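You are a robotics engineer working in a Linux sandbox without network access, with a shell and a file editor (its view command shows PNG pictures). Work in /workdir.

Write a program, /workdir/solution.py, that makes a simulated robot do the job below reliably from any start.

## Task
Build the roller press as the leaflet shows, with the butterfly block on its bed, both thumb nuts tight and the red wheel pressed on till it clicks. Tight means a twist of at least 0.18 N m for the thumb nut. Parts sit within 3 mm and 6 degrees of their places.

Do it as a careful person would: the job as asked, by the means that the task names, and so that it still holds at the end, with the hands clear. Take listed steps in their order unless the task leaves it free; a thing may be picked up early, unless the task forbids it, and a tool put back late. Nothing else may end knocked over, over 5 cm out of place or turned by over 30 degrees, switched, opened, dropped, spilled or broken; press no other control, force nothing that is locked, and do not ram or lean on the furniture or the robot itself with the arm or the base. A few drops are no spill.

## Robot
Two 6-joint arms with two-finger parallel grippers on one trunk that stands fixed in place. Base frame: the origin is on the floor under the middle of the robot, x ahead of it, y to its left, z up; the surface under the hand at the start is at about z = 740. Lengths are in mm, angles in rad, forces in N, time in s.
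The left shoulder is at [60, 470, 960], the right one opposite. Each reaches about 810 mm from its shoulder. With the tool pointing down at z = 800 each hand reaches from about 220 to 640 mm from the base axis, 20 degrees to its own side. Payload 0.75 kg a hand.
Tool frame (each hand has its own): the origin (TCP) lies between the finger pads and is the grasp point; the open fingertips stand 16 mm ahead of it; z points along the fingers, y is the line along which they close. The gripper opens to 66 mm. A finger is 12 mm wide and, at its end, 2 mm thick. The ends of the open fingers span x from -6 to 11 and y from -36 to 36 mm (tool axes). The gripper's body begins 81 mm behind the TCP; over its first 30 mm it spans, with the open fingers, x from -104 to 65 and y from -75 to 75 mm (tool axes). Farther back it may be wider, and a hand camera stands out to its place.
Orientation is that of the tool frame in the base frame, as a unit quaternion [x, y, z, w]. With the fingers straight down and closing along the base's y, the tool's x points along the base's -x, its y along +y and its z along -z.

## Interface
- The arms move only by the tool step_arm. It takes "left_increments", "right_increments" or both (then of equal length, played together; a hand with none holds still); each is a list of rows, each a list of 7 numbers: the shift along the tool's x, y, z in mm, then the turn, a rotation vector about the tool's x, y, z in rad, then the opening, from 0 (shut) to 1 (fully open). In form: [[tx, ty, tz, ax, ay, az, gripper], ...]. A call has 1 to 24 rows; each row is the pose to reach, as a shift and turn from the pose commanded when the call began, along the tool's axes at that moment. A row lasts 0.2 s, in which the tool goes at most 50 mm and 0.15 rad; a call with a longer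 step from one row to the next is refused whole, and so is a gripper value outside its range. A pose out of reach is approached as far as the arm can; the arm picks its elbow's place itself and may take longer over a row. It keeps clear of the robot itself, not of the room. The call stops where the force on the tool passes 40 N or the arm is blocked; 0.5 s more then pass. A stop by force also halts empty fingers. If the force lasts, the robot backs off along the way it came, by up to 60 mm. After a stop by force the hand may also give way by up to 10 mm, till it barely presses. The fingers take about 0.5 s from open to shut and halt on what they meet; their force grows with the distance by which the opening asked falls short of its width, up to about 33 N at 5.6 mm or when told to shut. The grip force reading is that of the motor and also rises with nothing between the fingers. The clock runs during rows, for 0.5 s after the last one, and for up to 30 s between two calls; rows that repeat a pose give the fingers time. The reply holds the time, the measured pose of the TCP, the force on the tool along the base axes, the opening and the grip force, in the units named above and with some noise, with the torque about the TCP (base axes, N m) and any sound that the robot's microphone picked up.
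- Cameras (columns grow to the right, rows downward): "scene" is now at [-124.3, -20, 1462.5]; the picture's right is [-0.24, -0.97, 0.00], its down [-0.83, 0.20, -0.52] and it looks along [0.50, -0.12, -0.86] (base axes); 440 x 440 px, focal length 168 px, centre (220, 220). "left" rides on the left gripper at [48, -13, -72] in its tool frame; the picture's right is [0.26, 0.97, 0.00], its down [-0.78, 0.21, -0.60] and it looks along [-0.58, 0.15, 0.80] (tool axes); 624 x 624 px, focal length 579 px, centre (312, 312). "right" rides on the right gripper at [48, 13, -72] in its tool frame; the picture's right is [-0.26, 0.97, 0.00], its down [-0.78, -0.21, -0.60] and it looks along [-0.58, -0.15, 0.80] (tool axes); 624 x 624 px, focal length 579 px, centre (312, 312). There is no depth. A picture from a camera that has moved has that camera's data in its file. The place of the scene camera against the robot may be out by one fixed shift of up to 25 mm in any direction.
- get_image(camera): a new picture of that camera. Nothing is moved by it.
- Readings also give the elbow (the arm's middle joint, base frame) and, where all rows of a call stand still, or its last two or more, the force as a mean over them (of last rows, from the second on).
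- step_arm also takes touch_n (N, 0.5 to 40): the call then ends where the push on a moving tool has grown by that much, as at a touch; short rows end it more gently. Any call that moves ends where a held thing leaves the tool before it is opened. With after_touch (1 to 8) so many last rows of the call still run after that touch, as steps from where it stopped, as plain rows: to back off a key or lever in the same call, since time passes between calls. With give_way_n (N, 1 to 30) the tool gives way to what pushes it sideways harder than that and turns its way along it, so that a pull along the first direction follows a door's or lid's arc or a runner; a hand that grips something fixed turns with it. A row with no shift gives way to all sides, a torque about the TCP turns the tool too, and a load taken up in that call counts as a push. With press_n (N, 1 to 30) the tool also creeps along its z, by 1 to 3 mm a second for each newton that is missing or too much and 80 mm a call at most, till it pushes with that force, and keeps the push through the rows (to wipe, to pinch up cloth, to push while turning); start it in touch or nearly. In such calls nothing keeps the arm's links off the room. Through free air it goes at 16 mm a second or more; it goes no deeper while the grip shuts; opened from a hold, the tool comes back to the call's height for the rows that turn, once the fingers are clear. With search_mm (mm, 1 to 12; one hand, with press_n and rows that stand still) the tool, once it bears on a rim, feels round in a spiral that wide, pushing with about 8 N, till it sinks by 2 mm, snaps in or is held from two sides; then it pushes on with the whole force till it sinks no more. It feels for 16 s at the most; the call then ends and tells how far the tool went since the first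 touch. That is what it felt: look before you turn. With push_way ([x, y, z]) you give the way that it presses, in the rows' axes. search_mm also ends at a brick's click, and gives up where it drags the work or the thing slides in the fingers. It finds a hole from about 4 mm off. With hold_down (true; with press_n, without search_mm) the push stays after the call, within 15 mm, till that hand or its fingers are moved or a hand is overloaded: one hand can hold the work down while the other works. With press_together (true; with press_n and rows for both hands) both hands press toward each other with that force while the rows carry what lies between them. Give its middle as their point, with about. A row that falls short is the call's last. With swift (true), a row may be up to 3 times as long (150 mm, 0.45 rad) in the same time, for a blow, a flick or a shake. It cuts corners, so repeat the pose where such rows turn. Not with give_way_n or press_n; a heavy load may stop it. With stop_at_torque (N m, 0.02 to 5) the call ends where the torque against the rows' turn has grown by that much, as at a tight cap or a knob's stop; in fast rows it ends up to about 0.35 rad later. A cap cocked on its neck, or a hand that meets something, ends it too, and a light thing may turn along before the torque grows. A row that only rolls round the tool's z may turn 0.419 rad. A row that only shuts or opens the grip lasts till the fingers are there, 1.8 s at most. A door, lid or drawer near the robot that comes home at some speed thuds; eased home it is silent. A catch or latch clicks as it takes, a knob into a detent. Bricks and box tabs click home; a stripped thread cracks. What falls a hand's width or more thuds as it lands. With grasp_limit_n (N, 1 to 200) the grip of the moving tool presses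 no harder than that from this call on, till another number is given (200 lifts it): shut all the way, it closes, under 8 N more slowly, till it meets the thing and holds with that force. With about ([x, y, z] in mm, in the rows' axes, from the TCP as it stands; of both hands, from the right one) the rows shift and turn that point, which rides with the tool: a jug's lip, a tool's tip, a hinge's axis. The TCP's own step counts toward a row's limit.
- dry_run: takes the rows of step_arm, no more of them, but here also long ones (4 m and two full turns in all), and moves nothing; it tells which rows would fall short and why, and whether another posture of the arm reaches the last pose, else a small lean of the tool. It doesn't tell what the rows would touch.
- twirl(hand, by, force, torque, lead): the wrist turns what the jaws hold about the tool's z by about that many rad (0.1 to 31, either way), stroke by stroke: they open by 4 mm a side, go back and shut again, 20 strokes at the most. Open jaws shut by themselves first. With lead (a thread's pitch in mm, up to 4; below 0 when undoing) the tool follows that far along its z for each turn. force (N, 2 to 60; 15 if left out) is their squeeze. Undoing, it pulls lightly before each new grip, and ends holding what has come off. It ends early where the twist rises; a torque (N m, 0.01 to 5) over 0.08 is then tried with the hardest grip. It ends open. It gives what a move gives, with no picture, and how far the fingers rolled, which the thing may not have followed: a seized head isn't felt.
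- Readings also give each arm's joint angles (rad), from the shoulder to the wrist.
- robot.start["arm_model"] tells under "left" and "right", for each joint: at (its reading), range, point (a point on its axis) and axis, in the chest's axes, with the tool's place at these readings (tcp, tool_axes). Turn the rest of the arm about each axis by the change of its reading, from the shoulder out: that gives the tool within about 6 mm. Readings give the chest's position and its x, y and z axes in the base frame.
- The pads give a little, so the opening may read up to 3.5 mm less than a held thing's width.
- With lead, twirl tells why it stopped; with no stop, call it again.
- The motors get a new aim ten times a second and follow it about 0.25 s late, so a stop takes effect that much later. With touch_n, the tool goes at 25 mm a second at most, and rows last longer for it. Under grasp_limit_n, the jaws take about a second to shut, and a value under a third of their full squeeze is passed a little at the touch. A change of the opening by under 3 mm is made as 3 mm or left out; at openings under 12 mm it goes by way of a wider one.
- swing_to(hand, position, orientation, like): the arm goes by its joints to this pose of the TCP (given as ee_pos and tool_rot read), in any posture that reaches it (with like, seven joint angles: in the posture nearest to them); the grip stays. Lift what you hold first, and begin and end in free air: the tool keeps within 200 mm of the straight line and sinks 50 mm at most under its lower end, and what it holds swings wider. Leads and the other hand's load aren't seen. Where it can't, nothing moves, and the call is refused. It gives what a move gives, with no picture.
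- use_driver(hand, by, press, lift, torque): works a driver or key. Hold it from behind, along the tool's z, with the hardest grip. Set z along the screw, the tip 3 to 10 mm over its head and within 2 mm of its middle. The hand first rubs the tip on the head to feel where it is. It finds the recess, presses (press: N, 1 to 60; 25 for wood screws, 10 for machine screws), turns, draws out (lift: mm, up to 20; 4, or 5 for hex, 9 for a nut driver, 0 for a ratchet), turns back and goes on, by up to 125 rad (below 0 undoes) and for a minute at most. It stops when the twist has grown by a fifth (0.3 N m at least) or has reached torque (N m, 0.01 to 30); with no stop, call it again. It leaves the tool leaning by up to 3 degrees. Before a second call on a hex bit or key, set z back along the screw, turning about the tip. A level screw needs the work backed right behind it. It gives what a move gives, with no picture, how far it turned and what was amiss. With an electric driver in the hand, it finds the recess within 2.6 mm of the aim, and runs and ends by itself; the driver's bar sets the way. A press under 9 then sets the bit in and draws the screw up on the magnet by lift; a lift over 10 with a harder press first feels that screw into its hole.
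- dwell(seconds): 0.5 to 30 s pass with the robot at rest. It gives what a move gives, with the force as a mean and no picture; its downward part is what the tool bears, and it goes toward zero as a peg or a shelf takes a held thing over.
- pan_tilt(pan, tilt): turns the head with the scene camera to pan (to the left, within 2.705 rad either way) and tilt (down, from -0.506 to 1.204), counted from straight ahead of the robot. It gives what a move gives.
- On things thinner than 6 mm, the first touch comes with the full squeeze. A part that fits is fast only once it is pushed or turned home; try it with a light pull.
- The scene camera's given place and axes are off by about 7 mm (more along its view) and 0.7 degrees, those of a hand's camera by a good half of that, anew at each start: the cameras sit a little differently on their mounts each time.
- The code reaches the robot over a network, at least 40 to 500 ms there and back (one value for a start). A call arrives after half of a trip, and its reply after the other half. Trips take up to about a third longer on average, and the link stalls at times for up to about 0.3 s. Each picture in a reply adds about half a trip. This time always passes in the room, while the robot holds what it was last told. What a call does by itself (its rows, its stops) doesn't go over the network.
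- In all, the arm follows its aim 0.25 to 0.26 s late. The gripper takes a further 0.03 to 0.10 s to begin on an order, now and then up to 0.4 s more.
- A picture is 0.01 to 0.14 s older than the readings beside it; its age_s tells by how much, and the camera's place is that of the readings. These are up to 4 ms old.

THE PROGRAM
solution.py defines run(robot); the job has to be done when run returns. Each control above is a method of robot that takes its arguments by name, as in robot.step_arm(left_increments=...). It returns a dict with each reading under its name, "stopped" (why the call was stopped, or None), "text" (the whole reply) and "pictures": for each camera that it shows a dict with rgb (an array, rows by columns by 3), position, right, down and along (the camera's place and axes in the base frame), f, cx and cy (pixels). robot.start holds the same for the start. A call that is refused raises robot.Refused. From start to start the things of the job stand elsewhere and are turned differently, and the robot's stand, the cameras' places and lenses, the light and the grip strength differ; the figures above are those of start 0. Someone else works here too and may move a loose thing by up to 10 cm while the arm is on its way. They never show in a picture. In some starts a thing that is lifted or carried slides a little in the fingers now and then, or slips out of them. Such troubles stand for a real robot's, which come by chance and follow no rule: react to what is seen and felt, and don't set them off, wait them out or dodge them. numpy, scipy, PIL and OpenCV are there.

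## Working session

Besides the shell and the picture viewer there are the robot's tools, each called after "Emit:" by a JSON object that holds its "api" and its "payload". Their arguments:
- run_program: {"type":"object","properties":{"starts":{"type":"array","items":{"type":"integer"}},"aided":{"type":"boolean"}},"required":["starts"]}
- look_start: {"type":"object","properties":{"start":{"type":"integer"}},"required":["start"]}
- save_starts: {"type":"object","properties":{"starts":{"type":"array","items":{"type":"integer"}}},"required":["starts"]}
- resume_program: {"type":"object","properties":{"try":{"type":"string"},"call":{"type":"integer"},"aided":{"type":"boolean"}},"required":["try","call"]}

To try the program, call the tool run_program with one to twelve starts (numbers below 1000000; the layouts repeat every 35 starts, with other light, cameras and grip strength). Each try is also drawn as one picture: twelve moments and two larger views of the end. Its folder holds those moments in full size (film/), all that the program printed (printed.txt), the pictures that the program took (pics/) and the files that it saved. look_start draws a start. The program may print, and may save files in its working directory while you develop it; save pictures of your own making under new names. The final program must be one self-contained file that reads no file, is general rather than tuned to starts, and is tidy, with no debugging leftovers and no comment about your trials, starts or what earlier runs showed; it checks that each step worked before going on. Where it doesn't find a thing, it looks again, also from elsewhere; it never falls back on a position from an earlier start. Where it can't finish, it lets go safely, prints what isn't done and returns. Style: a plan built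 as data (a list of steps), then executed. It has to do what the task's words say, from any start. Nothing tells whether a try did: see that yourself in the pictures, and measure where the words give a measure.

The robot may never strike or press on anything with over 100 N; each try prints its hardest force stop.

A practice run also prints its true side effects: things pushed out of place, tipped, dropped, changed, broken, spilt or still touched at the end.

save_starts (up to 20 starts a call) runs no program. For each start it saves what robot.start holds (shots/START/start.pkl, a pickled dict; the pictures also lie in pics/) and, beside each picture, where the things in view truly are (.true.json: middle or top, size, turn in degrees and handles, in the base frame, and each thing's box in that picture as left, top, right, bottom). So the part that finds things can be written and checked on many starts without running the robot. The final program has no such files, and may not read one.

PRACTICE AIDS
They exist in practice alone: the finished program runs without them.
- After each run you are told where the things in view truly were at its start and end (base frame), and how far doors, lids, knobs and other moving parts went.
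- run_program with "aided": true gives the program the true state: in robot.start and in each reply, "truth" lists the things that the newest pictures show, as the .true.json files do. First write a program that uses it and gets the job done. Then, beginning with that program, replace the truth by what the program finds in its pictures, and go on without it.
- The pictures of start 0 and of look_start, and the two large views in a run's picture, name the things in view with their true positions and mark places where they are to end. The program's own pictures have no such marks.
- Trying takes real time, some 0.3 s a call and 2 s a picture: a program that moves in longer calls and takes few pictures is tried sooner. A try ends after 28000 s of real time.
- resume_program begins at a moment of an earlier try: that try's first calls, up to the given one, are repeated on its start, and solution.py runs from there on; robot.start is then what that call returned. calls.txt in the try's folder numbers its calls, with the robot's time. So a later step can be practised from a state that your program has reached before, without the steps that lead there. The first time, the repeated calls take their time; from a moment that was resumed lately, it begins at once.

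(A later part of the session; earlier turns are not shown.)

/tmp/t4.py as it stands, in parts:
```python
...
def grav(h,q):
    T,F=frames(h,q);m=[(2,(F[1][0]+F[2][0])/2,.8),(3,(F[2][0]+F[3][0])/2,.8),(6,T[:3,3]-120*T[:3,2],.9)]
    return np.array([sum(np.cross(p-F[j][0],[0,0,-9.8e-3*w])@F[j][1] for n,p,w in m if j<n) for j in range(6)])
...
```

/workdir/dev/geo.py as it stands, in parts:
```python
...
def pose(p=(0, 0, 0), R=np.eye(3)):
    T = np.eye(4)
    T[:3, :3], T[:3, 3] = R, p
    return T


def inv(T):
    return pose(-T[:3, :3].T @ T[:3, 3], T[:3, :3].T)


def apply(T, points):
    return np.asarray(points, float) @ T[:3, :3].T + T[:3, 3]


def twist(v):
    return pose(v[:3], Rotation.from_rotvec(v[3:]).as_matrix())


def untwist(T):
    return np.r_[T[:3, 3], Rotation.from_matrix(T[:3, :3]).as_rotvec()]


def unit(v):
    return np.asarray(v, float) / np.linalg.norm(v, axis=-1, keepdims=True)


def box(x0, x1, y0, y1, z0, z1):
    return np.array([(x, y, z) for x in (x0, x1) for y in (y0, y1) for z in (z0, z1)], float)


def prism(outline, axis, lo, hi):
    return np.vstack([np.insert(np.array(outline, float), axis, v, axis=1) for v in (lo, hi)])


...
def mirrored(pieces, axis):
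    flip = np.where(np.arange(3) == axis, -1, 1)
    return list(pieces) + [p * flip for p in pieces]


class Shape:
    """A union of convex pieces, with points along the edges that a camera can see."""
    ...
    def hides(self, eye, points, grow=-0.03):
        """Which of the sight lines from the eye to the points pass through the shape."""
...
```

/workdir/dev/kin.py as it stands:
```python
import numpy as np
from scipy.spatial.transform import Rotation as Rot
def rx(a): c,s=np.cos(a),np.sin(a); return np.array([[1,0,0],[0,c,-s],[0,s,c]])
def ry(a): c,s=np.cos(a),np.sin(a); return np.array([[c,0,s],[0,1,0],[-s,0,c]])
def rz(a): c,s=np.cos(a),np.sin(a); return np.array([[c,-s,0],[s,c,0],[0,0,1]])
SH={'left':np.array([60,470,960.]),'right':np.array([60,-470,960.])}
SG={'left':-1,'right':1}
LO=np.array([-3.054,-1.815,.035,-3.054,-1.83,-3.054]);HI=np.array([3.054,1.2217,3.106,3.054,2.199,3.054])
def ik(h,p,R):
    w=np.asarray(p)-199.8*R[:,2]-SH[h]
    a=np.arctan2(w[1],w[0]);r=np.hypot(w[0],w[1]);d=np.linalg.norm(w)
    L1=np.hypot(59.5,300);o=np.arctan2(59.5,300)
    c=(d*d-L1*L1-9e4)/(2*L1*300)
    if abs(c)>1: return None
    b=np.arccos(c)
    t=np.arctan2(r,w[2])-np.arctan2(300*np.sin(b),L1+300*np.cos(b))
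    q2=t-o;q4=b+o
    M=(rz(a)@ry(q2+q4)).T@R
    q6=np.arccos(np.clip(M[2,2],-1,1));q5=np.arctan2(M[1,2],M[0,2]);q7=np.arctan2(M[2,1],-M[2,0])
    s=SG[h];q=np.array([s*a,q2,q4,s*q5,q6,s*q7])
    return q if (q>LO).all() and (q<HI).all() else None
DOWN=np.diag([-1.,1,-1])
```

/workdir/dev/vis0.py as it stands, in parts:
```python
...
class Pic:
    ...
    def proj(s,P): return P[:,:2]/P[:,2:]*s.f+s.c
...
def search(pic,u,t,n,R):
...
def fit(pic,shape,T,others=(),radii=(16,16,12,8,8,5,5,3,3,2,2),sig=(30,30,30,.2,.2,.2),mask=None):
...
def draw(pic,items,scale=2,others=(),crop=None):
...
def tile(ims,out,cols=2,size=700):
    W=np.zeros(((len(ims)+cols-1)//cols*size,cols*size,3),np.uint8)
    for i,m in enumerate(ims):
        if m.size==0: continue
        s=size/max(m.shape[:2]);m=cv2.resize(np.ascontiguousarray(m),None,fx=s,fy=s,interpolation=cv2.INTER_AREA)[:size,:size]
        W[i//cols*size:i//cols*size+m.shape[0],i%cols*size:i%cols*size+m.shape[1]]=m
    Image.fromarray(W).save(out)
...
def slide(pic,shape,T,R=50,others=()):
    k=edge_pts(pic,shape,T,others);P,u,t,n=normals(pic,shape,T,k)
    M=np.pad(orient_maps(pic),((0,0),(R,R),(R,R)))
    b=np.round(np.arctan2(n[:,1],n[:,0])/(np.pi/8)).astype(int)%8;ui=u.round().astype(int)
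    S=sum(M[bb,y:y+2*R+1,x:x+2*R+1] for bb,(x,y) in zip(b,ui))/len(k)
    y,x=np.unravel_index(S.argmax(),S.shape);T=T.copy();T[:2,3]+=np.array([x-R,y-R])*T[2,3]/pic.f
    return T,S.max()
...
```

Emit:
{"api": "run_program", "payload": {"starts": [2,3,4,5]}}

```text
start 2: the program ran to its end; ended at 128 s after 86 calls; force stops 0; side effects: none; picture: runs/009_start2/film.png
truly, at the start (base frame, mm): press base middle [449.0, 3.0, 805.0], turned 178.0 degrees; slotted cheek middle [552.0, 320.0, 796.0], turned -90.0 degrees; brass bearing middle [304.0, 205.0, 756.0], turned -54.0 degrees; pressure block middle [480.0, -463.0, 756.0], turned -170.0 degrees; bed rest middle [577.0, 160.0, 777.0], turned -90.0 degrees; slotted cheek middle [552.0, 255.0, 796.0], turned -90.0 degrees; brass bearing middle [316.0, 364.0, 754.0], turned 124.0 degrees; pressure block middle [386.0, -341.0, 759.0], turned -15.0 degrees; bed rest middle [522.0, 160.0, 777.0], turned -90.0 degrees; drive roller middle [457.0, 252.0, 761.0], turned 179.0 degrees; top roller middle [397.0, 270.0, 761.0], turned -179.0 degrees; press bed middle [500.0, -198.0, 754.0], turned -145.0 degrees; butterfly printing block middle [735.0, -359.0, 747.0], turned -25.0 degrees; press bridge middle [497.0, -332.0, 758.0], turned 0.0 degrees; thumb nut middle [341.0, -194.0, 751.0], turned -150.0 degrees; thumb nut middle [399.0, -460.0, 752.0], turned -97.0 degrees
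truly, at the end (base frame, mm): press base middle [449.0, 3.0, 805.0], turned 178.0 degrees; slotted cheek middle [552.0, 320.0, 796.0], turned -90.0 degrees; brass bearing middle [304.0, 205.0, 756.0], turned -54.0 degrees; pressure block middle [480.0, -463.0, 756.0], turned -170.0 degrees; bed rest middle [577.0, 160.0, 777.0], turned -90.0 degrees; slotted cheek middle [552.0, 255.0, 796.0], turned -90.0 degrees; brass bearing middle [316.0, 364.0, 754.0], turned 124.0 degrees; pressure block middle [386.0, -341.0, 759.0], turned -15.0 degrees; bed rest middle [522.0, 160.0, 777.0], turned -90.0 degrees; drive roller middle [457.0, 252.0, 761.0], turned 179.0 degrees; top roller middle [397.0, 270.0, 761.0], turned -179.0 degrees; press bed middle [500.0, -198.0, 754.0], turned -145.0 degrees; butterfly printing block middle [735.0, -359.0, 747.0], turned -25.0 degrees; press bridge middle [497.0, -332.0, 758.0], turned 0.0 degrees; thumb nut middle [341.0, -194.0, 751.0], turned -150.0 degrees; thumb nut middle [399.0, -460.0, 752.0], turned -97.0 degrees
1798309077.9702947 127.50707769393921

start 3: the program ran to its end; ended at 125 s after 86 calls; force stops 0; side effects: none; picture: runs/009_start3/film.png
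truly, at the start (base frame, mm): press base middle [404.0, -48.0, 805.0], turned 131.0 degrees; slotted cheek middle [522.0, 317.0, 796.0], turned -100.0 degrees; brass bearing middle [321.0, 355.0, 756.0], turned -66.0 degrees; pressure block middle [298.0, -236.0, 759.0], turned -81.0 degrees; bed rest middle [518.0, 155.0, 777.0], turned -100.0 degrees; slotted cheek middle [511.0, 253.0, 796.0], turned -100.0 degrees; brass bearing middle [319.0, 126.0, 754.0], turned -80.0 degrees; pressure block middle [297.0, -468.0, 756.0], turned 115.0 degrees; bed rest middle [464.0, 165.0, 777.0], turned -100.0 degrees; drive roller middle [417.0, 267.0, 761.0], turned 169.0 degrees; top roller middle [361.0, 295.0, 761.0], turned 170.0 degrees; press bed middle [399.0, -513.0, 750.0], turned -141.0 degrees; butterfly printing block middle [513.0, -461.0, 752.0], turned -130.0 degrees; press bridge middle [447.0, -332.0, 758.0], turned 0.0 degrees; thumb nut middle [329.0, -386.0, 753.0], turned -72.0 degrees; thumb nut middle [330.0, -325.0, 753.0], turned 128.0 degrees
truly, at the end (base frame, mm): press base middle [404.0, -48.0, 805.0], turned 131.0 degrees; slotted cheek middle [522.0, 317.0, 796.0], turned -100.0 degrees; brass bearing middle [321.0, 355.0, 756.0], turned -66.0 degrees; pressure block middle [298.0, -236.0, 759.0], turned -81.0 degrees; bed rest middle [518.0, 155.0, 777.0], turned -100.0 degrees; slotted cheek middle [511.0, 253.0, 796.0], turned -100.0 degrees; brass bearing middle [319.0, 126.0, 754.0], turned -80.0 degrees; pressure block middle [297.0, -468.0, 756.0], turned 115.0 degrees; bed rest middle [464.0, 165.0, 777.0], turned -100.0 degrees; drive roller middle [417.0, 267.0, 761.0], turned 169.0 degrees; top roller middle [361.0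, 295.0, 761.0], turned 170.0 degrees; press bed middle [399.0, -513.0, 750.0], turned -141.0 degrees; butterfly printing block middle [513.0, -461.0, 752.0], turned -130.0 degrees; press bridge middle [447.0, -332.0, 758.0], turned 0.0 degrees; thumb nut middle [329.0, -386.0, 753.0], turned -72.0 degrees; thumb nut middle [330.0, -325.0, 753.0], turned 128.0 degrees
1798309078.3557117 122.86366748809814

start 4: the program ran to its end; ended at 98 s after 86 calls; force stops 0; side effects: none; picture: runs/009_start4/film.png
truly, at the start (base frame, mm): press base middle [501.0, -48.0, 805.0], turned -39.0 degrees; slotted cheek middle [552.0, 320.0, 796.0], turned -90.0 degrees; brass bearing middle [293.0, 137.0, 754.0], turned 45.0 degrees; pressure block middle [395.0, -321.0, 759.0], turned 106.0 degrees; bed rest middle [577.0, 160.0, 777.0], turned -90.0 degrees; slotted cheek middle [552.0, 255.0, 796.0], turned -90.0 degrees; brass bearing middle [345.0, 322.0, 756.0], turned -60.0 degrees; pressure block middle [368.0, -435.0, 759.0], turned 84.0 degrees; bed rest middle [522.0, 160.0, 777.0], turned -90.0 degrees; drive roller middle [457.0, 252.0, 761.0], turned 179.0 degrees; top roller middle [397.0, 270.0, 761.0], turned -179.0 degrees; press bed middle [528.0, -240.0, 759.0], turned -95.0 degrees; butterfly printing block middle [557.0, -448.0, 753.0], turned -98.0 degrees; press bridge middle [521.0, -326.0, 758.0], turned -5.0 degrees; thumb nut middle [436.0, -453.0, 751.0], turned -75.0 degrees; hand wheel middle [392.0, 146.0, 771.0], turned 167.0 degrees
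truly, at the end (base frame, mm): press base middle [501.0, -48.0, 805.0], turned -39.0 degrees; slotted cheek middle [552.0, 320.0, 796.0], turned -90.0 degrees; brass bearing middle [293.0, 137.0, 754.0], turned 45.0 degrees; pressure block middle [395.0, -321.0, 759.0], turned 106.0 degrees; bed rest middle [577.0, 160.0, 777.0], turned -90.0 degrees; slotted cheek middle [552.0, 255.0, 796.0], turned -90.0 degrees; brass bearing middle [345.0, 322.0, 756.0], turned -60.0 degrees; pressure block middle [368.0, -435.0, 759.0], turned 84.0 degrees; bed rest middle [522.0, 160.0, 777.0], turned -90.0 degrees; drive roller middle [457.0, 252.0, 761.0], turned 179.0 degrees; top roller middle [397.0, 270.0, 761.0], turned -179.0 degrees; press bed middle [528.0, -240.0, 759.0], turned -95.0 degrees; butterfly printing block middle [557.0, -448.0, 753.0], turned -98.0 degrees; press bridge middle [521.0, -326.0, 758.0], turned -5.0 degrees; thumb nut middle [436.0, -453.0, 751.0], turned -75.0 degrees; thumb nut middle [359.0, -379.0, 753.0], turned 37.0 degrees
1798309077.0686884 103.92830514907837

start 5: the program ran to its end; ended at 101 s after 86 calls; force stops 0; side effects: none; picture: runs/009_start5/film.png
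truly, at the start (base frame, mm): press base middle [535.0, -116.0, 805.0], turned -16.0 degrees; slotted cheek middle [552.0, 270.0, 796.0], turned -90.0 degrees; brass bearing middle [458.0, 65.0, 756.0], turned 129.0 degrees; pressure block middle [366.0, -301.0, 759.0], turned 167.0 degrees; bed rest middle [577.0, 110.0, 777.0], turned -90.0 degrees; slotted cheek middle [552.0, 205.0, 796.0], turned -90.0 degrees; brass bearing middle [291.0, 183.0, 753.0], turned -19.0 degrees; pressure block middle [350.0, -226.0, 753.0], turned 15.0 degrees; bed rest middle [522.0, 110.0, 777.0], turned -90.0 degrees; drive roller middle [457.0, 202.0, 761.0], turned 179.0 degrees; top roller middle [397.0, 220.0, 761.0], turned -180.0 degrees; press bed middle [497.0, -295.0, 759.0], turned -90.0 degrees; butterfly printing block middle [710.0, -426.0, 747.0], turned -133.0 degrees; press bridge middle [497.0, -382.0, 758.0], turned 0.0 degrees; thumb nut middle [362.0, -482.0, 753.0], turned 4.0 degrees; thumb nut middle [437.0, -479.0, 753.0], turned 13.0 degrees
truly, at the end (base frame, mm): press base middle [535.0, -116.0, 805.0], turned -16.0 degrees; slotted cheek middle [552.0, 270.0, 796.0], turned -90.0 degrees; brass bearing middle [458.0, 65.0, 756.0], turned 129.0 degrees; pressure block middle [366.0, -301.0, 759.0], turned 167.0 degrees; bed rest middle [577.0, 110.0, 777.0], turned -90.0 degrees; slotted cheek middle [552.0, 205.0, 796.0], turned -90.0 degrees; brass bearing middle [291.0, 183.0, 753.0], turned -19.0 degrees; pressure block middle [350.0, -226.0, 753.0], turned 15.0 degrees; bed rest middle [522.0, 110.0, 777.0], turned -90.0 degrees; drive roller middle [457.0, 202.0, 761.0], turned 179.0 degrees; top roller middle [397.0, 220.0, 761.0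], turned -180.0 degrees; press bed middle [497.0, -295.0, 759.0], turned -90.0 degrees; butterfly printing block middle [710.0, -426.0, 747.0], turned -133.0 degrees; press bridge middle [497.0, -382.0, 758.0], turned 0.0 degrees; thumb nut middle [362.0, -482.0, 753.0], turned 4.0 degrees; thumb nut middle [437.0, -479.0, 753.0], turned 13.0 degrees
1798309076.2602983 105.72679114341736
```

```bash
cd /workdir; ls runs
```

```text
002_start1
004_start1
005_start1
006_start1
007_start1
008_start1
009_start2
009_start3
009_start4
009_start5
```

```bash
cd /workdir; cat > /tmp/t6.py <<'E'
import sys;sys.path.insert(0,'/workdir/dev')
from vis0 import *
import pickle
from kin import *
exec(open('/tmp/t4.py').read().split("D=pickle")[1].split('\n',1)[1].split("for h in ('right'")[0])
np.set_printoptions(precision=1)
for s in (2,3,4,5):
  log=pickle.load(open(f'runs/009_start{s}/log.pkl','rb'))
  for h in SH:
    Q=np.array([np.delete(l[2][h+'_joint angles'],2) for l in log]);C=np.array([l[1][h] for l in log]);E=(Q-C)*1e3;dQ=np.diff(Q,axis=0,prepend=Q[:1])*1e3
    G=np.array([grav(h,q) for q in Q]);o=''
    for j in range(6):
        m=(abs(dQ[:,j])>3.5)&np.array([l[0]=='small' for l in log]);sg=np.sign(dQ[m,j]);g=G[m,j]
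        A=np.c_[np.ones(m.sum()),-sg] if j not in(1,2) else np.c_[np.ones(m.sum()),-sg,g,-sg*abs(g)]
        x=np.linalg.lstsq(A,E[m,j],rcond=None)[0];o+=f' |{x} {np.std(A@x-E[m,j]):.1f}'
    print(s,h[0],o)
    if s==2 and h=='left':
        print(G[[5,19,33,47,61,75]][:,[1,2,4]].T);print('dwell',dQ[[l[0]=='dwell' for l in log]].T)
        for i in range(29,41): print(E[i],dQ[i])
E
python3 /tmp/t6.py
```

```text
2 l  |[0.2 1.8] 2.6 |[-1.6  4.1  2.8  1.4] 3.5 |[20.6 18.8 -3.4 -3.7] 6.4 |[-0.3  1.9] 2.4 |[1.9 2.5] 4.7 |[-0.8  1.9] 3.0
[[ 5.7  7.4  9.1  9.1  6.9  4.2]
 [ 3.6  3.7  3.8  3.9  3.5  3.2]
 [-0.  -0.  -0.   0.1  0.3  0. ]]
dwell [[ 0.  0.  0.  0.  0.  0.]
 [ 0.  2. -2.  0. -2.  0.]
 [-2.  0. -3.  2.  2. -3.]
 [-2.  0.  0.  0.  0.  0.]
 [ 0.  0.  0. -2.  0. -1.]
 [ 0.  0.  2.  0.  0.  0.]]
[-1.4  9.5  9.6 -1.7 -8.1  4.1] [14.  2. 11.  1.  9.  0.]
[ 4.4 30.3 21.3 -1.5 -4.7 -3.9] [  0.   0. -21.   9.  10.  10.]
[2.  3.  3.3 4.9 3.  6.5] [-21.   3.  10. -12. -21. -17.]
[ 3.7  4.1 16.  -2.4 -8.4 -0.4] [23. 11.  4. -3. 18.  9.]
[-1.1  2.3 24.   4.7 -1.1  5.3] [  0.  14. -34.  -7. -21.  -4.]
[ 3.3 18.4  1.3 -3.   1.8 -0.5] [ 0.  1.  7. 22. 22.  4.]
[ 1.7  7.  -4.   3.4 -0.6  2. ] [-16.  14.  32.   0.   9.  -2.]
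[ 3.7 45.6 -4.   0.1  9.7  0.3] [  0. -17. -60. -19.   2. -16.]
[-2.  43.7  1.3  2.3  5.8 -3.9] [  3. -12.   2.  -9.   2.  14.]
[ 0.4  1.4  8.5 -2.6  1.   1.1] [ 2. 17. 54. 33. -6.  2.]
[ 1.5 31.3 32.  -0.6 -5.3  6.1] [  5. -31. -15. -15. -10.   2.]
[ 2.4 39.6 10.1  1.4  9.   0.3] [  0.  -2. -27.  -2. -10.  -7.]
2 r  |[-0.4  1.2] 2.1 |[4.2 2.1 2.1 1.7] 3.2 |[6.2 4.1 0.1 1. ] 5.7 |[-0.3  2.3] 2.9 |[1.2 3.3] 4.1 |[-0.8  2.8] 3.9
3 l  |[0.8 2.9] 2.0 |[0.2 6.1 2.4 0.9] 3.2 |[-1.2 12.   2.6 -1.2] 4.9 |[-1.2  1.9] 2.4 |[1.8 2.5] 3.9 |[0.2 1.5] 3.8
3 r  |[0.2 1.5] 1.8 |[-2.2  2.5  3.   1.6] 3.7 |[32.  26.2 -7.2 -5.6] 5.8 |[-0.1  2. ] 2.6 |[2.3 3.4] 4.4 |[-0.9  2.4] 4.1
4 l  |[-0.2  3. ] 2.1 |[0.  4.8 2.5 1.1] 4.1 |[14.7 13.2 -1.9 -1.9] 4.6 |[-0.4  2.6] 2.7 |[1.9 2.3] 4.3 |[-1.4  2.4] 3.7
4 r  |[-0.1  2.4] 1.6 |[4.1 3.9 1.8 1.3] 3.8 |[-0.9 20.3  2.5 -4.3] 5.8 |[-0.   2.5] 2.3 |[0.9 1.8] 4.6 |[-0.8  1.8] 3.8
5 l  |[0.4 1.6] 1.9 |[0.5 6.8 2.3 0.8] 4.2 |[-26.6  21.8  10.3  -4.6] 5.5 |[-0.7  1.8] 3.1 |[0.3 3.5] 4.5 |[-0.8  1.6] 3.9
5 r  |[-0.6  2.6] 1.8 |[0.1 5.9 2.4 1. ] 3.0 |[ 3.   8.6  1.8 -0.5] 4.3 |[-0.3  2.1] 2.4 |[-0.1  1.8] 3.5 |[-1.3  1.7] 3.3
```

```bash
cd /workdir
cat > /tmp/t5.py <<'E'
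import sys;sys.path.insert(0,'/workdir/dev')
from vis0 import *
import pickle
log,pics=pickle.load(open('runs/008_start1/log.pkl','rb'))
g=lambda m:(255*(m/255.)**.55).astype(np.uint8)
ims=[g(np.ascontiguousarray(pics[i][2]['rgb'][::-1,::-1])) for i in (1,3)]
for i in (16,18,21,19):
    h,r,d=pics[i];p=Pic(d=d);Tt=pose(r['right_ee_pos'],Rotation.from_quat(r['right_tool_rot']).as_matrix())
    u=p.proj(apply(inv(p.T)@Tt,[[0,0,-60]]))[0].astype(int)
    ims.append(g(cv2.resize(p.rgb[max(u[1]-150,0):u[1]+170,u[0]-160:u[0]+160][::-1,::-1],None,fx=2,fy=2,interpolation=cv2.INTER_CUBIC)))
tile(ims,'/tmp/a.png',3,624)
E
python3 /tmp/t5.py
```

```text
(no output)
```

View /tmp/a.png

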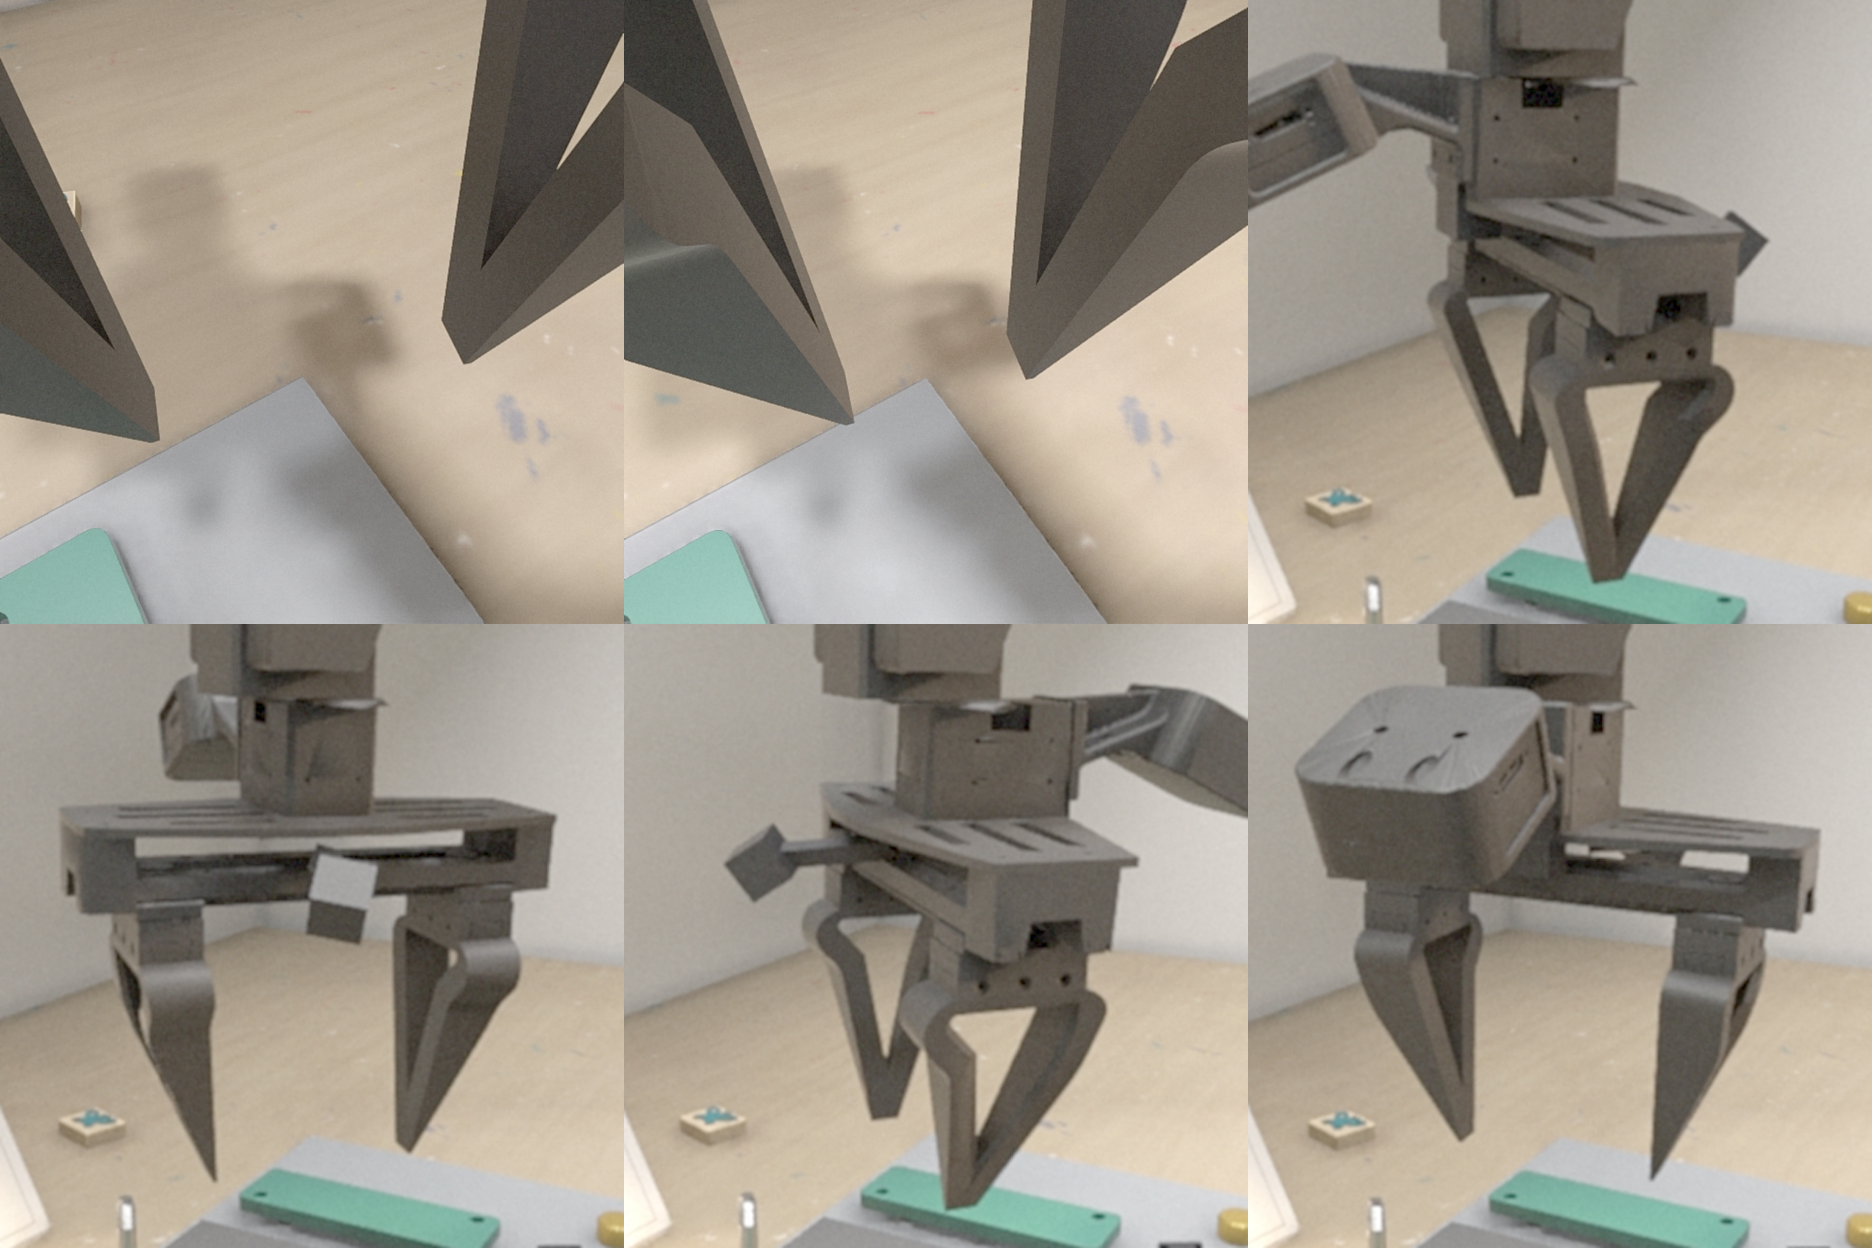

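```bash
cd /workdir; cat > /tmp/t7.py <<'E'
import sys;sys.path.insert(0,'/workdir/dev')
from vis0 import *
import pickle
log,pics=pickle.load(open('runs/008_start1/log.pkl','rb'))
h,r,d=pics[1];p=Pic(d=d);Tt=pose(r['right_ee_pos'],Rotation.from_quat(r['right_tool_rot']).as_matrix())
C=inv(Tt)@p.T@twist(np.array([-1.15,-3.8,-2.25,-.03*.01745,.21*.01745,.3*.01745]))
print(C[:3,3])
def bp(u,y):
    v=C[:3,:3]@np.r_[(623-np.array(u)-p.c)/p.f,1];return C[:3,3]+v*(y-C[1,3])/v[1]
for u in ((442,320),(464,363),(486,0),(624,203),(483,268)): print(u,bp(u,-26.5))
for u in ((154,388),(159,440),(0,60),(0,322),(113,347)): print(u,bp(u,26.5))
E
python3 /tmp/t7.py
```

```text
[ 51.91  12.74 -72.46]
(442, 320) [ -3.04 -26.5   15.55]
(464, 363) [  6.86 -26.5   15.28]
(486, 0) [-13.15 -26.5  -38.07]
(624, 203) [ 19.62 -26.5  -33.99]
(483, 268) [  3.15 -26.5   -6.16]
(154, 388) [-0.6  26.5  12.31]
(159, 440) [ 9.47 26.5  11.25]
(0, 60) [  0.23  26.5  -45.93]
(0, 322) [ 26.21  26.5  -42.8 ]
(113, 347) [  8.58  26.5  -13.78]
```

```bash
cd /workdir; cat > /tmp/t7.py <<'E'
import sys;sys.path.insert(0,'/workdir/dev')
from vis0 import *
import pickle
from scipy.optimize import least_squares
log,pics=pickle.load(open('runs/008_start1/log.pkl','rb'))
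names='zt xa xb t0 g g2 xa2 xb2 t2'.split();p0=np.array([14.5,-2.5,8,1,0,1.5,-12,20,18])
def verts(p,w,s):
    zt,xa,xb,t0,g,g2,xa2,xb2,t2=p[:9]
    V=np.array([(xa,g,zt),(xb,g,zt),(xb,g+t0,zt),(xa,g+t0,zt),(xa2,g2,-30),(xb2,g2,-30),(xb2,g2+t2,-30),(xa2,g2+t2,-30)]);V[:,1]=s*(V[:,1]+w/2);return V
E=[(0,1),(1,2),(2,3),(3,0),(0,4),(1,5),(2,6),(3,7)]
D=np.array([1,1,1,.01745,.01745,.01745])
cam0={'right':np.array([-1.15,-3.8,-2.25,-.03,.21,.3]),'left':np.array([.36,-2.5,4.2,-.46,.06,.06])}
V=[]
for i in list(range(5))+list(range(8,13)):
    h,r,d=pics[i];p=Pic(d=d);Tt=pose(r[h+'_ee_pos'],Rotation.from_quat(r[h+'_tool_rot']).as_matrix())
    V.append(dict(p=p,h=h,C=inv(Tt)@p.T,w=r[h+'_gripper_width']))
x=np.r_[p0,cam0['right'],cam0['left']];x0=x.copy();sig=np.r_[[5]*9,[1.5,1.5,1.5,.15,.15,.15]*2]
def cam(x,v): return v['C']@twist((x[9:15] if v['h']=='right' else x[15:21])*D)
def pts(x,v,S):
    Vs={s:verts(x,v['w'],s) for s in (1,-1)}
    return apply(inv(cam(x,v)),np.array([Vs[s][a]*(1-f)+Vs[s][b]*f for s,a,b,f in S]))
for R in (30,30,20,12,8,5,3,2,2):
    M=[]
    for v in V:
        S=[]
        for s in (1,-1):
            W=verts(x,v['w'],s);sh=Shape([W],step=5);eye=cam(x,v)[:3,3]
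            for a,b in E:
                if (a,b)==(1,5) and R>5: continue
                n=max(1,int(np.linalg.norm(W[a]-W[b])/1.5))
                for f in (np.arange(n)+.5)/n:
                    if not sh.hides(eye,(W[a]*(1-f)+W[b]*f)[None])[0]: S.append((s,a,b,f))
        u=v['p'].proj(pts(x,v,S));t=unit(v['p'].proj(pts(x,v,[(s,a,b,f+.01) for s,a,b,f in S]))-u);n=np.c_[-t[:,1],t[:,0]]
        off,st=search(v['p'],u,t,n,R);ok=(u>5).all(1)&(u<618).all(1)&(st>(8 if R>5 else 3))
        M.append(([s for s,o in zip(S,ok) if o],(u+off[:,None]*n)[ok],n[ok]))
    def res(x): return np.r_[np.concatenate([((v['p'].proj(pts(x,v,S))-u)*n).sum(1) for v,(S,u,n) in zip(V,M)])/(R/4),(x-x0)/sig]
    o=least_squares(res,x,loss='soft_l1');x=o.x
r=res(x)[:-21]*R/4;print(len(r),np.median(abs(r)),dict(zip(names,x[:9].round(2).tolist())),x[9:15],x[15:])
for v in (V[0],V[5]): print(cam(x,v)[:3,3])
ims=[]
for i in (0,3,5,8):
    v=V[i];ims.append(draw(v['p'],[(Shape([verts(x,v['w'],s)],step=1),inv(cam(x,v))) for s in (1,-1)],1))
tile(ims,'/tmp/a.png',4,450)
E
python3 /tmp/t7.py
```

```text
1724 0.4096363843296909 {'zt': 19.24, 'xa': 1.0, 'xb': 11.0, 't0': 1.74, 'g': 0.07, 'g2': 4.86, 'xa2': -18.86, 'xb2': 18.23, 't2': 18.32} [-1.95 -4.44 -0.44  2.66 -0.17 -0.  ] [-0.07 -1.97  8.28  2.66  0.62  0.  ]
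[ 51.45  12.   -70.68]
[ 45.12 -12.12 -64.82]
```

View /tmp/a.png

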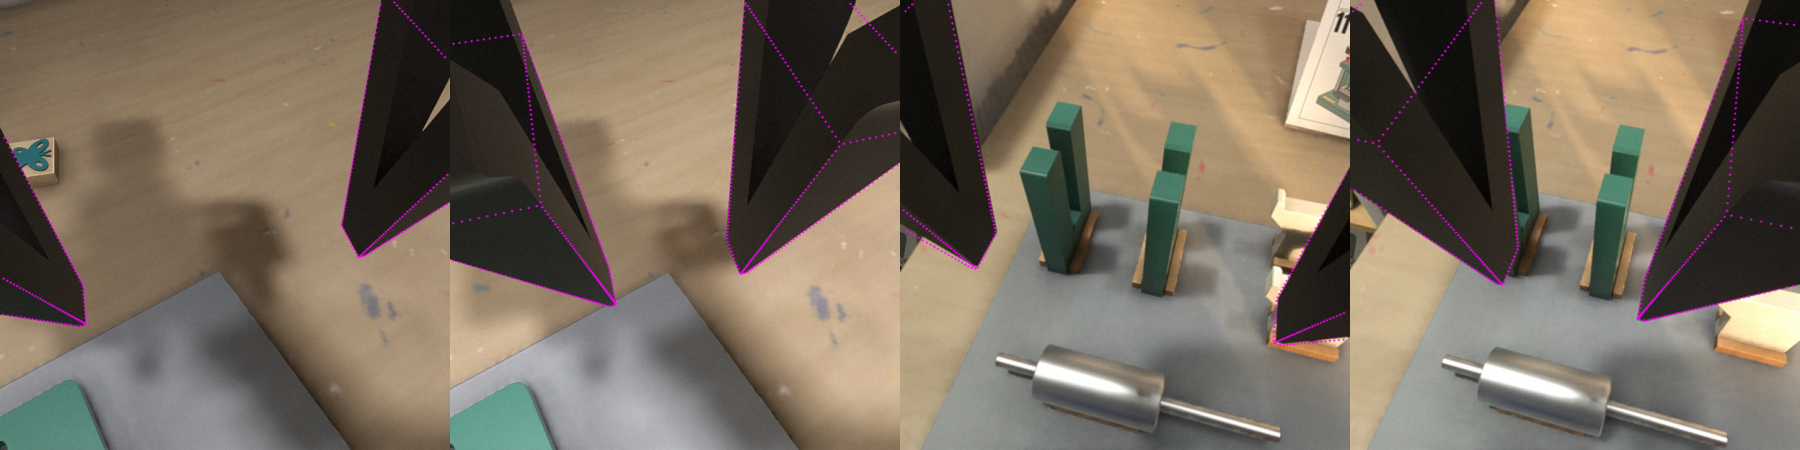

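```bash
cd /workdir; python3 - <<'E'
s=open('/tmp/t7.py').read()
s=s.replace("p0=np.array([14.5,-2.5,8,1,0,1.5,-12,20,18])","p0=np.array([15,-2.5,8,1.5,0,4,-18,18,18]*2)")
s=s.replace("t2=p[:9]","t2=p[:9] if s>0 else p[9:18]").replace("[5]*9,","[5]*18,").replace("x[9:15] if v['h']=='right' else x[15:21]","x[18:24] if v['h']=='right' else x[24:30]")
s=s.replace("def res(x): return np.r_[np.concatenate([((v['p'].proj(pts(x,v,S))-u)*n).sum(1) for v,(S,u,n) in zip(V,M)])/(R/4),(x-x0)/sig]\n    o=least_squares(res,x,loss='soft_l1');x=o.x",
"rs=lambda x:np.concatenate([((v['p'].proj(pts(x,v,S))-u)*n).sum(1) for v,(S,u,n) in zip(V,M)])\n    for _ in range(2):\n        w=1/(1+(rs(x)/(R/3))**2)/max(R/2,2);x=least_squares(lambda x:np.r_[rs(x)*w,(x-x0)/sig],x,max_nfev=3).x")
s=s.replace("r=res(x)[:-21]*R/4;","r=rs(x);").replace("x[9:15],x[15:])","x[9:18],x[18:24],x[24:])")
s=s.split("ims=[]")[0]+'''
import pickle;pickle.dump(x,open('/tmp/fing.pkl','wb'))
sh=Shape([verts(x,66,s) for s in (1,-1)],step=1.5)
k=(sh.points[:,2]>-29)&~((sh.points[:,0]>9)&(abs(sh.points[:,1])<33+(15-sh.points[:,2])*.2+.6)&(sh.points[:,2]<13))
for a in ('points','along','n1','n2','smooth','painted'): setattr(sh,a,getattr(sh,a)[k])
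out={'left':[],'right':[]}
for s in range(40):
    d=pickle.load(open(f'shots/{s}/start.pkl','rb'))
    for h in out:
        p=Pic(d=d['pictures'][h]);Tt=pose(d[h+'_ee_pos'],Rotation.from_quat(d[h+'_tool_rot']).as_matrix());T0=inv(p.T)@Tt
        T,i=fit(p,sh,T0,radii=(40,40,30,30,20,20,12,8,5,3,2,2),sig=(4,4,4,.01,.01,.01))
        if i['inl']>.8: out[h].append(np.r_[inv(T)[:3,3]-inv(T0)[:3,3],untwist(inv(T)@T0)[3:]*57.3,inv(T0)[:3,3],i['rms']])
for h in out: a=np.array(out[h]);print(h,len(a),a.mean(0),a.std(0))
'''
open('/tmp/t7.py','w').write(s)
E
time python3 /tmp/t7.py
```

```text
1539 0.4249586200124044 {'zt': 14.33, 'xa': -1.69, 'xb': 8.11, 't0': 2.19, 'g': 0.24, 'g2': 4.58, 'xa2': -17.9, 'xb2': 17.27, 't2': 16.6} [ 13.84  -1.24   8.61   1.97  -0.32   4.36 -17.46  16.99  17.7 ] [-2.08 -4.15 -3.42  0.02  0.34  0.39] [ 0.57 -1.94  5.81 -0.41 -0.01 -0.06]
[ 52.97  12.27 -73.25]
[ 46.68 -11.87 -66.82]
left 24 [ -0.18   0.5   -0.56  -0.14   0.09   0.03  48.39 -12.92 -72.82   0.15] [2.25 1.38 4.06 0.32 0.19 0.4  0.4  0.31 0.14 0.01]
right 25 [ -1.46  -0.33  -1.36   0.     0.05   0.07  48.22  13.   -72.7    0.13] [3.01 2.03 2.46 0.28 0.16 0.23 1.   1.04 0.16 0.01]
real	0m9.017s
user	0m8.751s
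sys	0m0.196s
```

```bash
cd /workdir
cat > /tmp/t8.py <<'E'
import sys;sys.path.insert(0,'/workdir/dev')
from vis0 import *
import pickle
log,pics=pickle.load(open('runs/008_start1/log.pkl','rb'))
def quad(x0,x1,y0,y1,z): return [(x0,y0,z),(x1,y0,z),(x1,y1,z),(x0,y1,z)]
w=66
F=[np.array(quad(-.7,9.2,0,2,15.1)+quad(-17,18,4.4,21.5,-29)),np.array(quad(-17,18,4.4,21.5,-29)+quad(-29,31,6.5,29,-52)+quad(-29,31,7,29,-62)),box(-21,21,8,30,-81,-62)]
F=mirrored([f+[0,w/2,0] for f in F],1)
body=[box(-24,26,-75,75,-107,-81),box(-28,24,-17,17,-150,-107),box(40,68,0,28,-95,-66),prism([(-28,-152),(-28,-125),(-62,-122),(-95,-101),(-115,-122),(-75,-155)],1,-23,23)]
sh=Shape(F+body,step=3);tip=Shape([F[0],F[3]]);ims=[]
for i in (16,18,21,19):
    h,r,d=pics[i];p=Pic(d=d);Tt=pose(r['right_ee_pos'],Rotation.from_quat(r['right_tool_rot']).as_matrix())
    T=inv(p.T)@Tt;T,_=slide(p,sh,T,50);T,inf=fit(p,sh,T,radii=(8,8,5,5,3,3),sig=(5,5,5,.04,.04,.04))
    p.rgb=(255*(p.rgb/255.)**.55).astype(np.uint8);ims.append(draw(p,[(sh,T)],2,crop=15))
tile(ims,'/tmp/a.png',4,470)
E
python3 /tmp/t8.py
```

```text
(no output)
```

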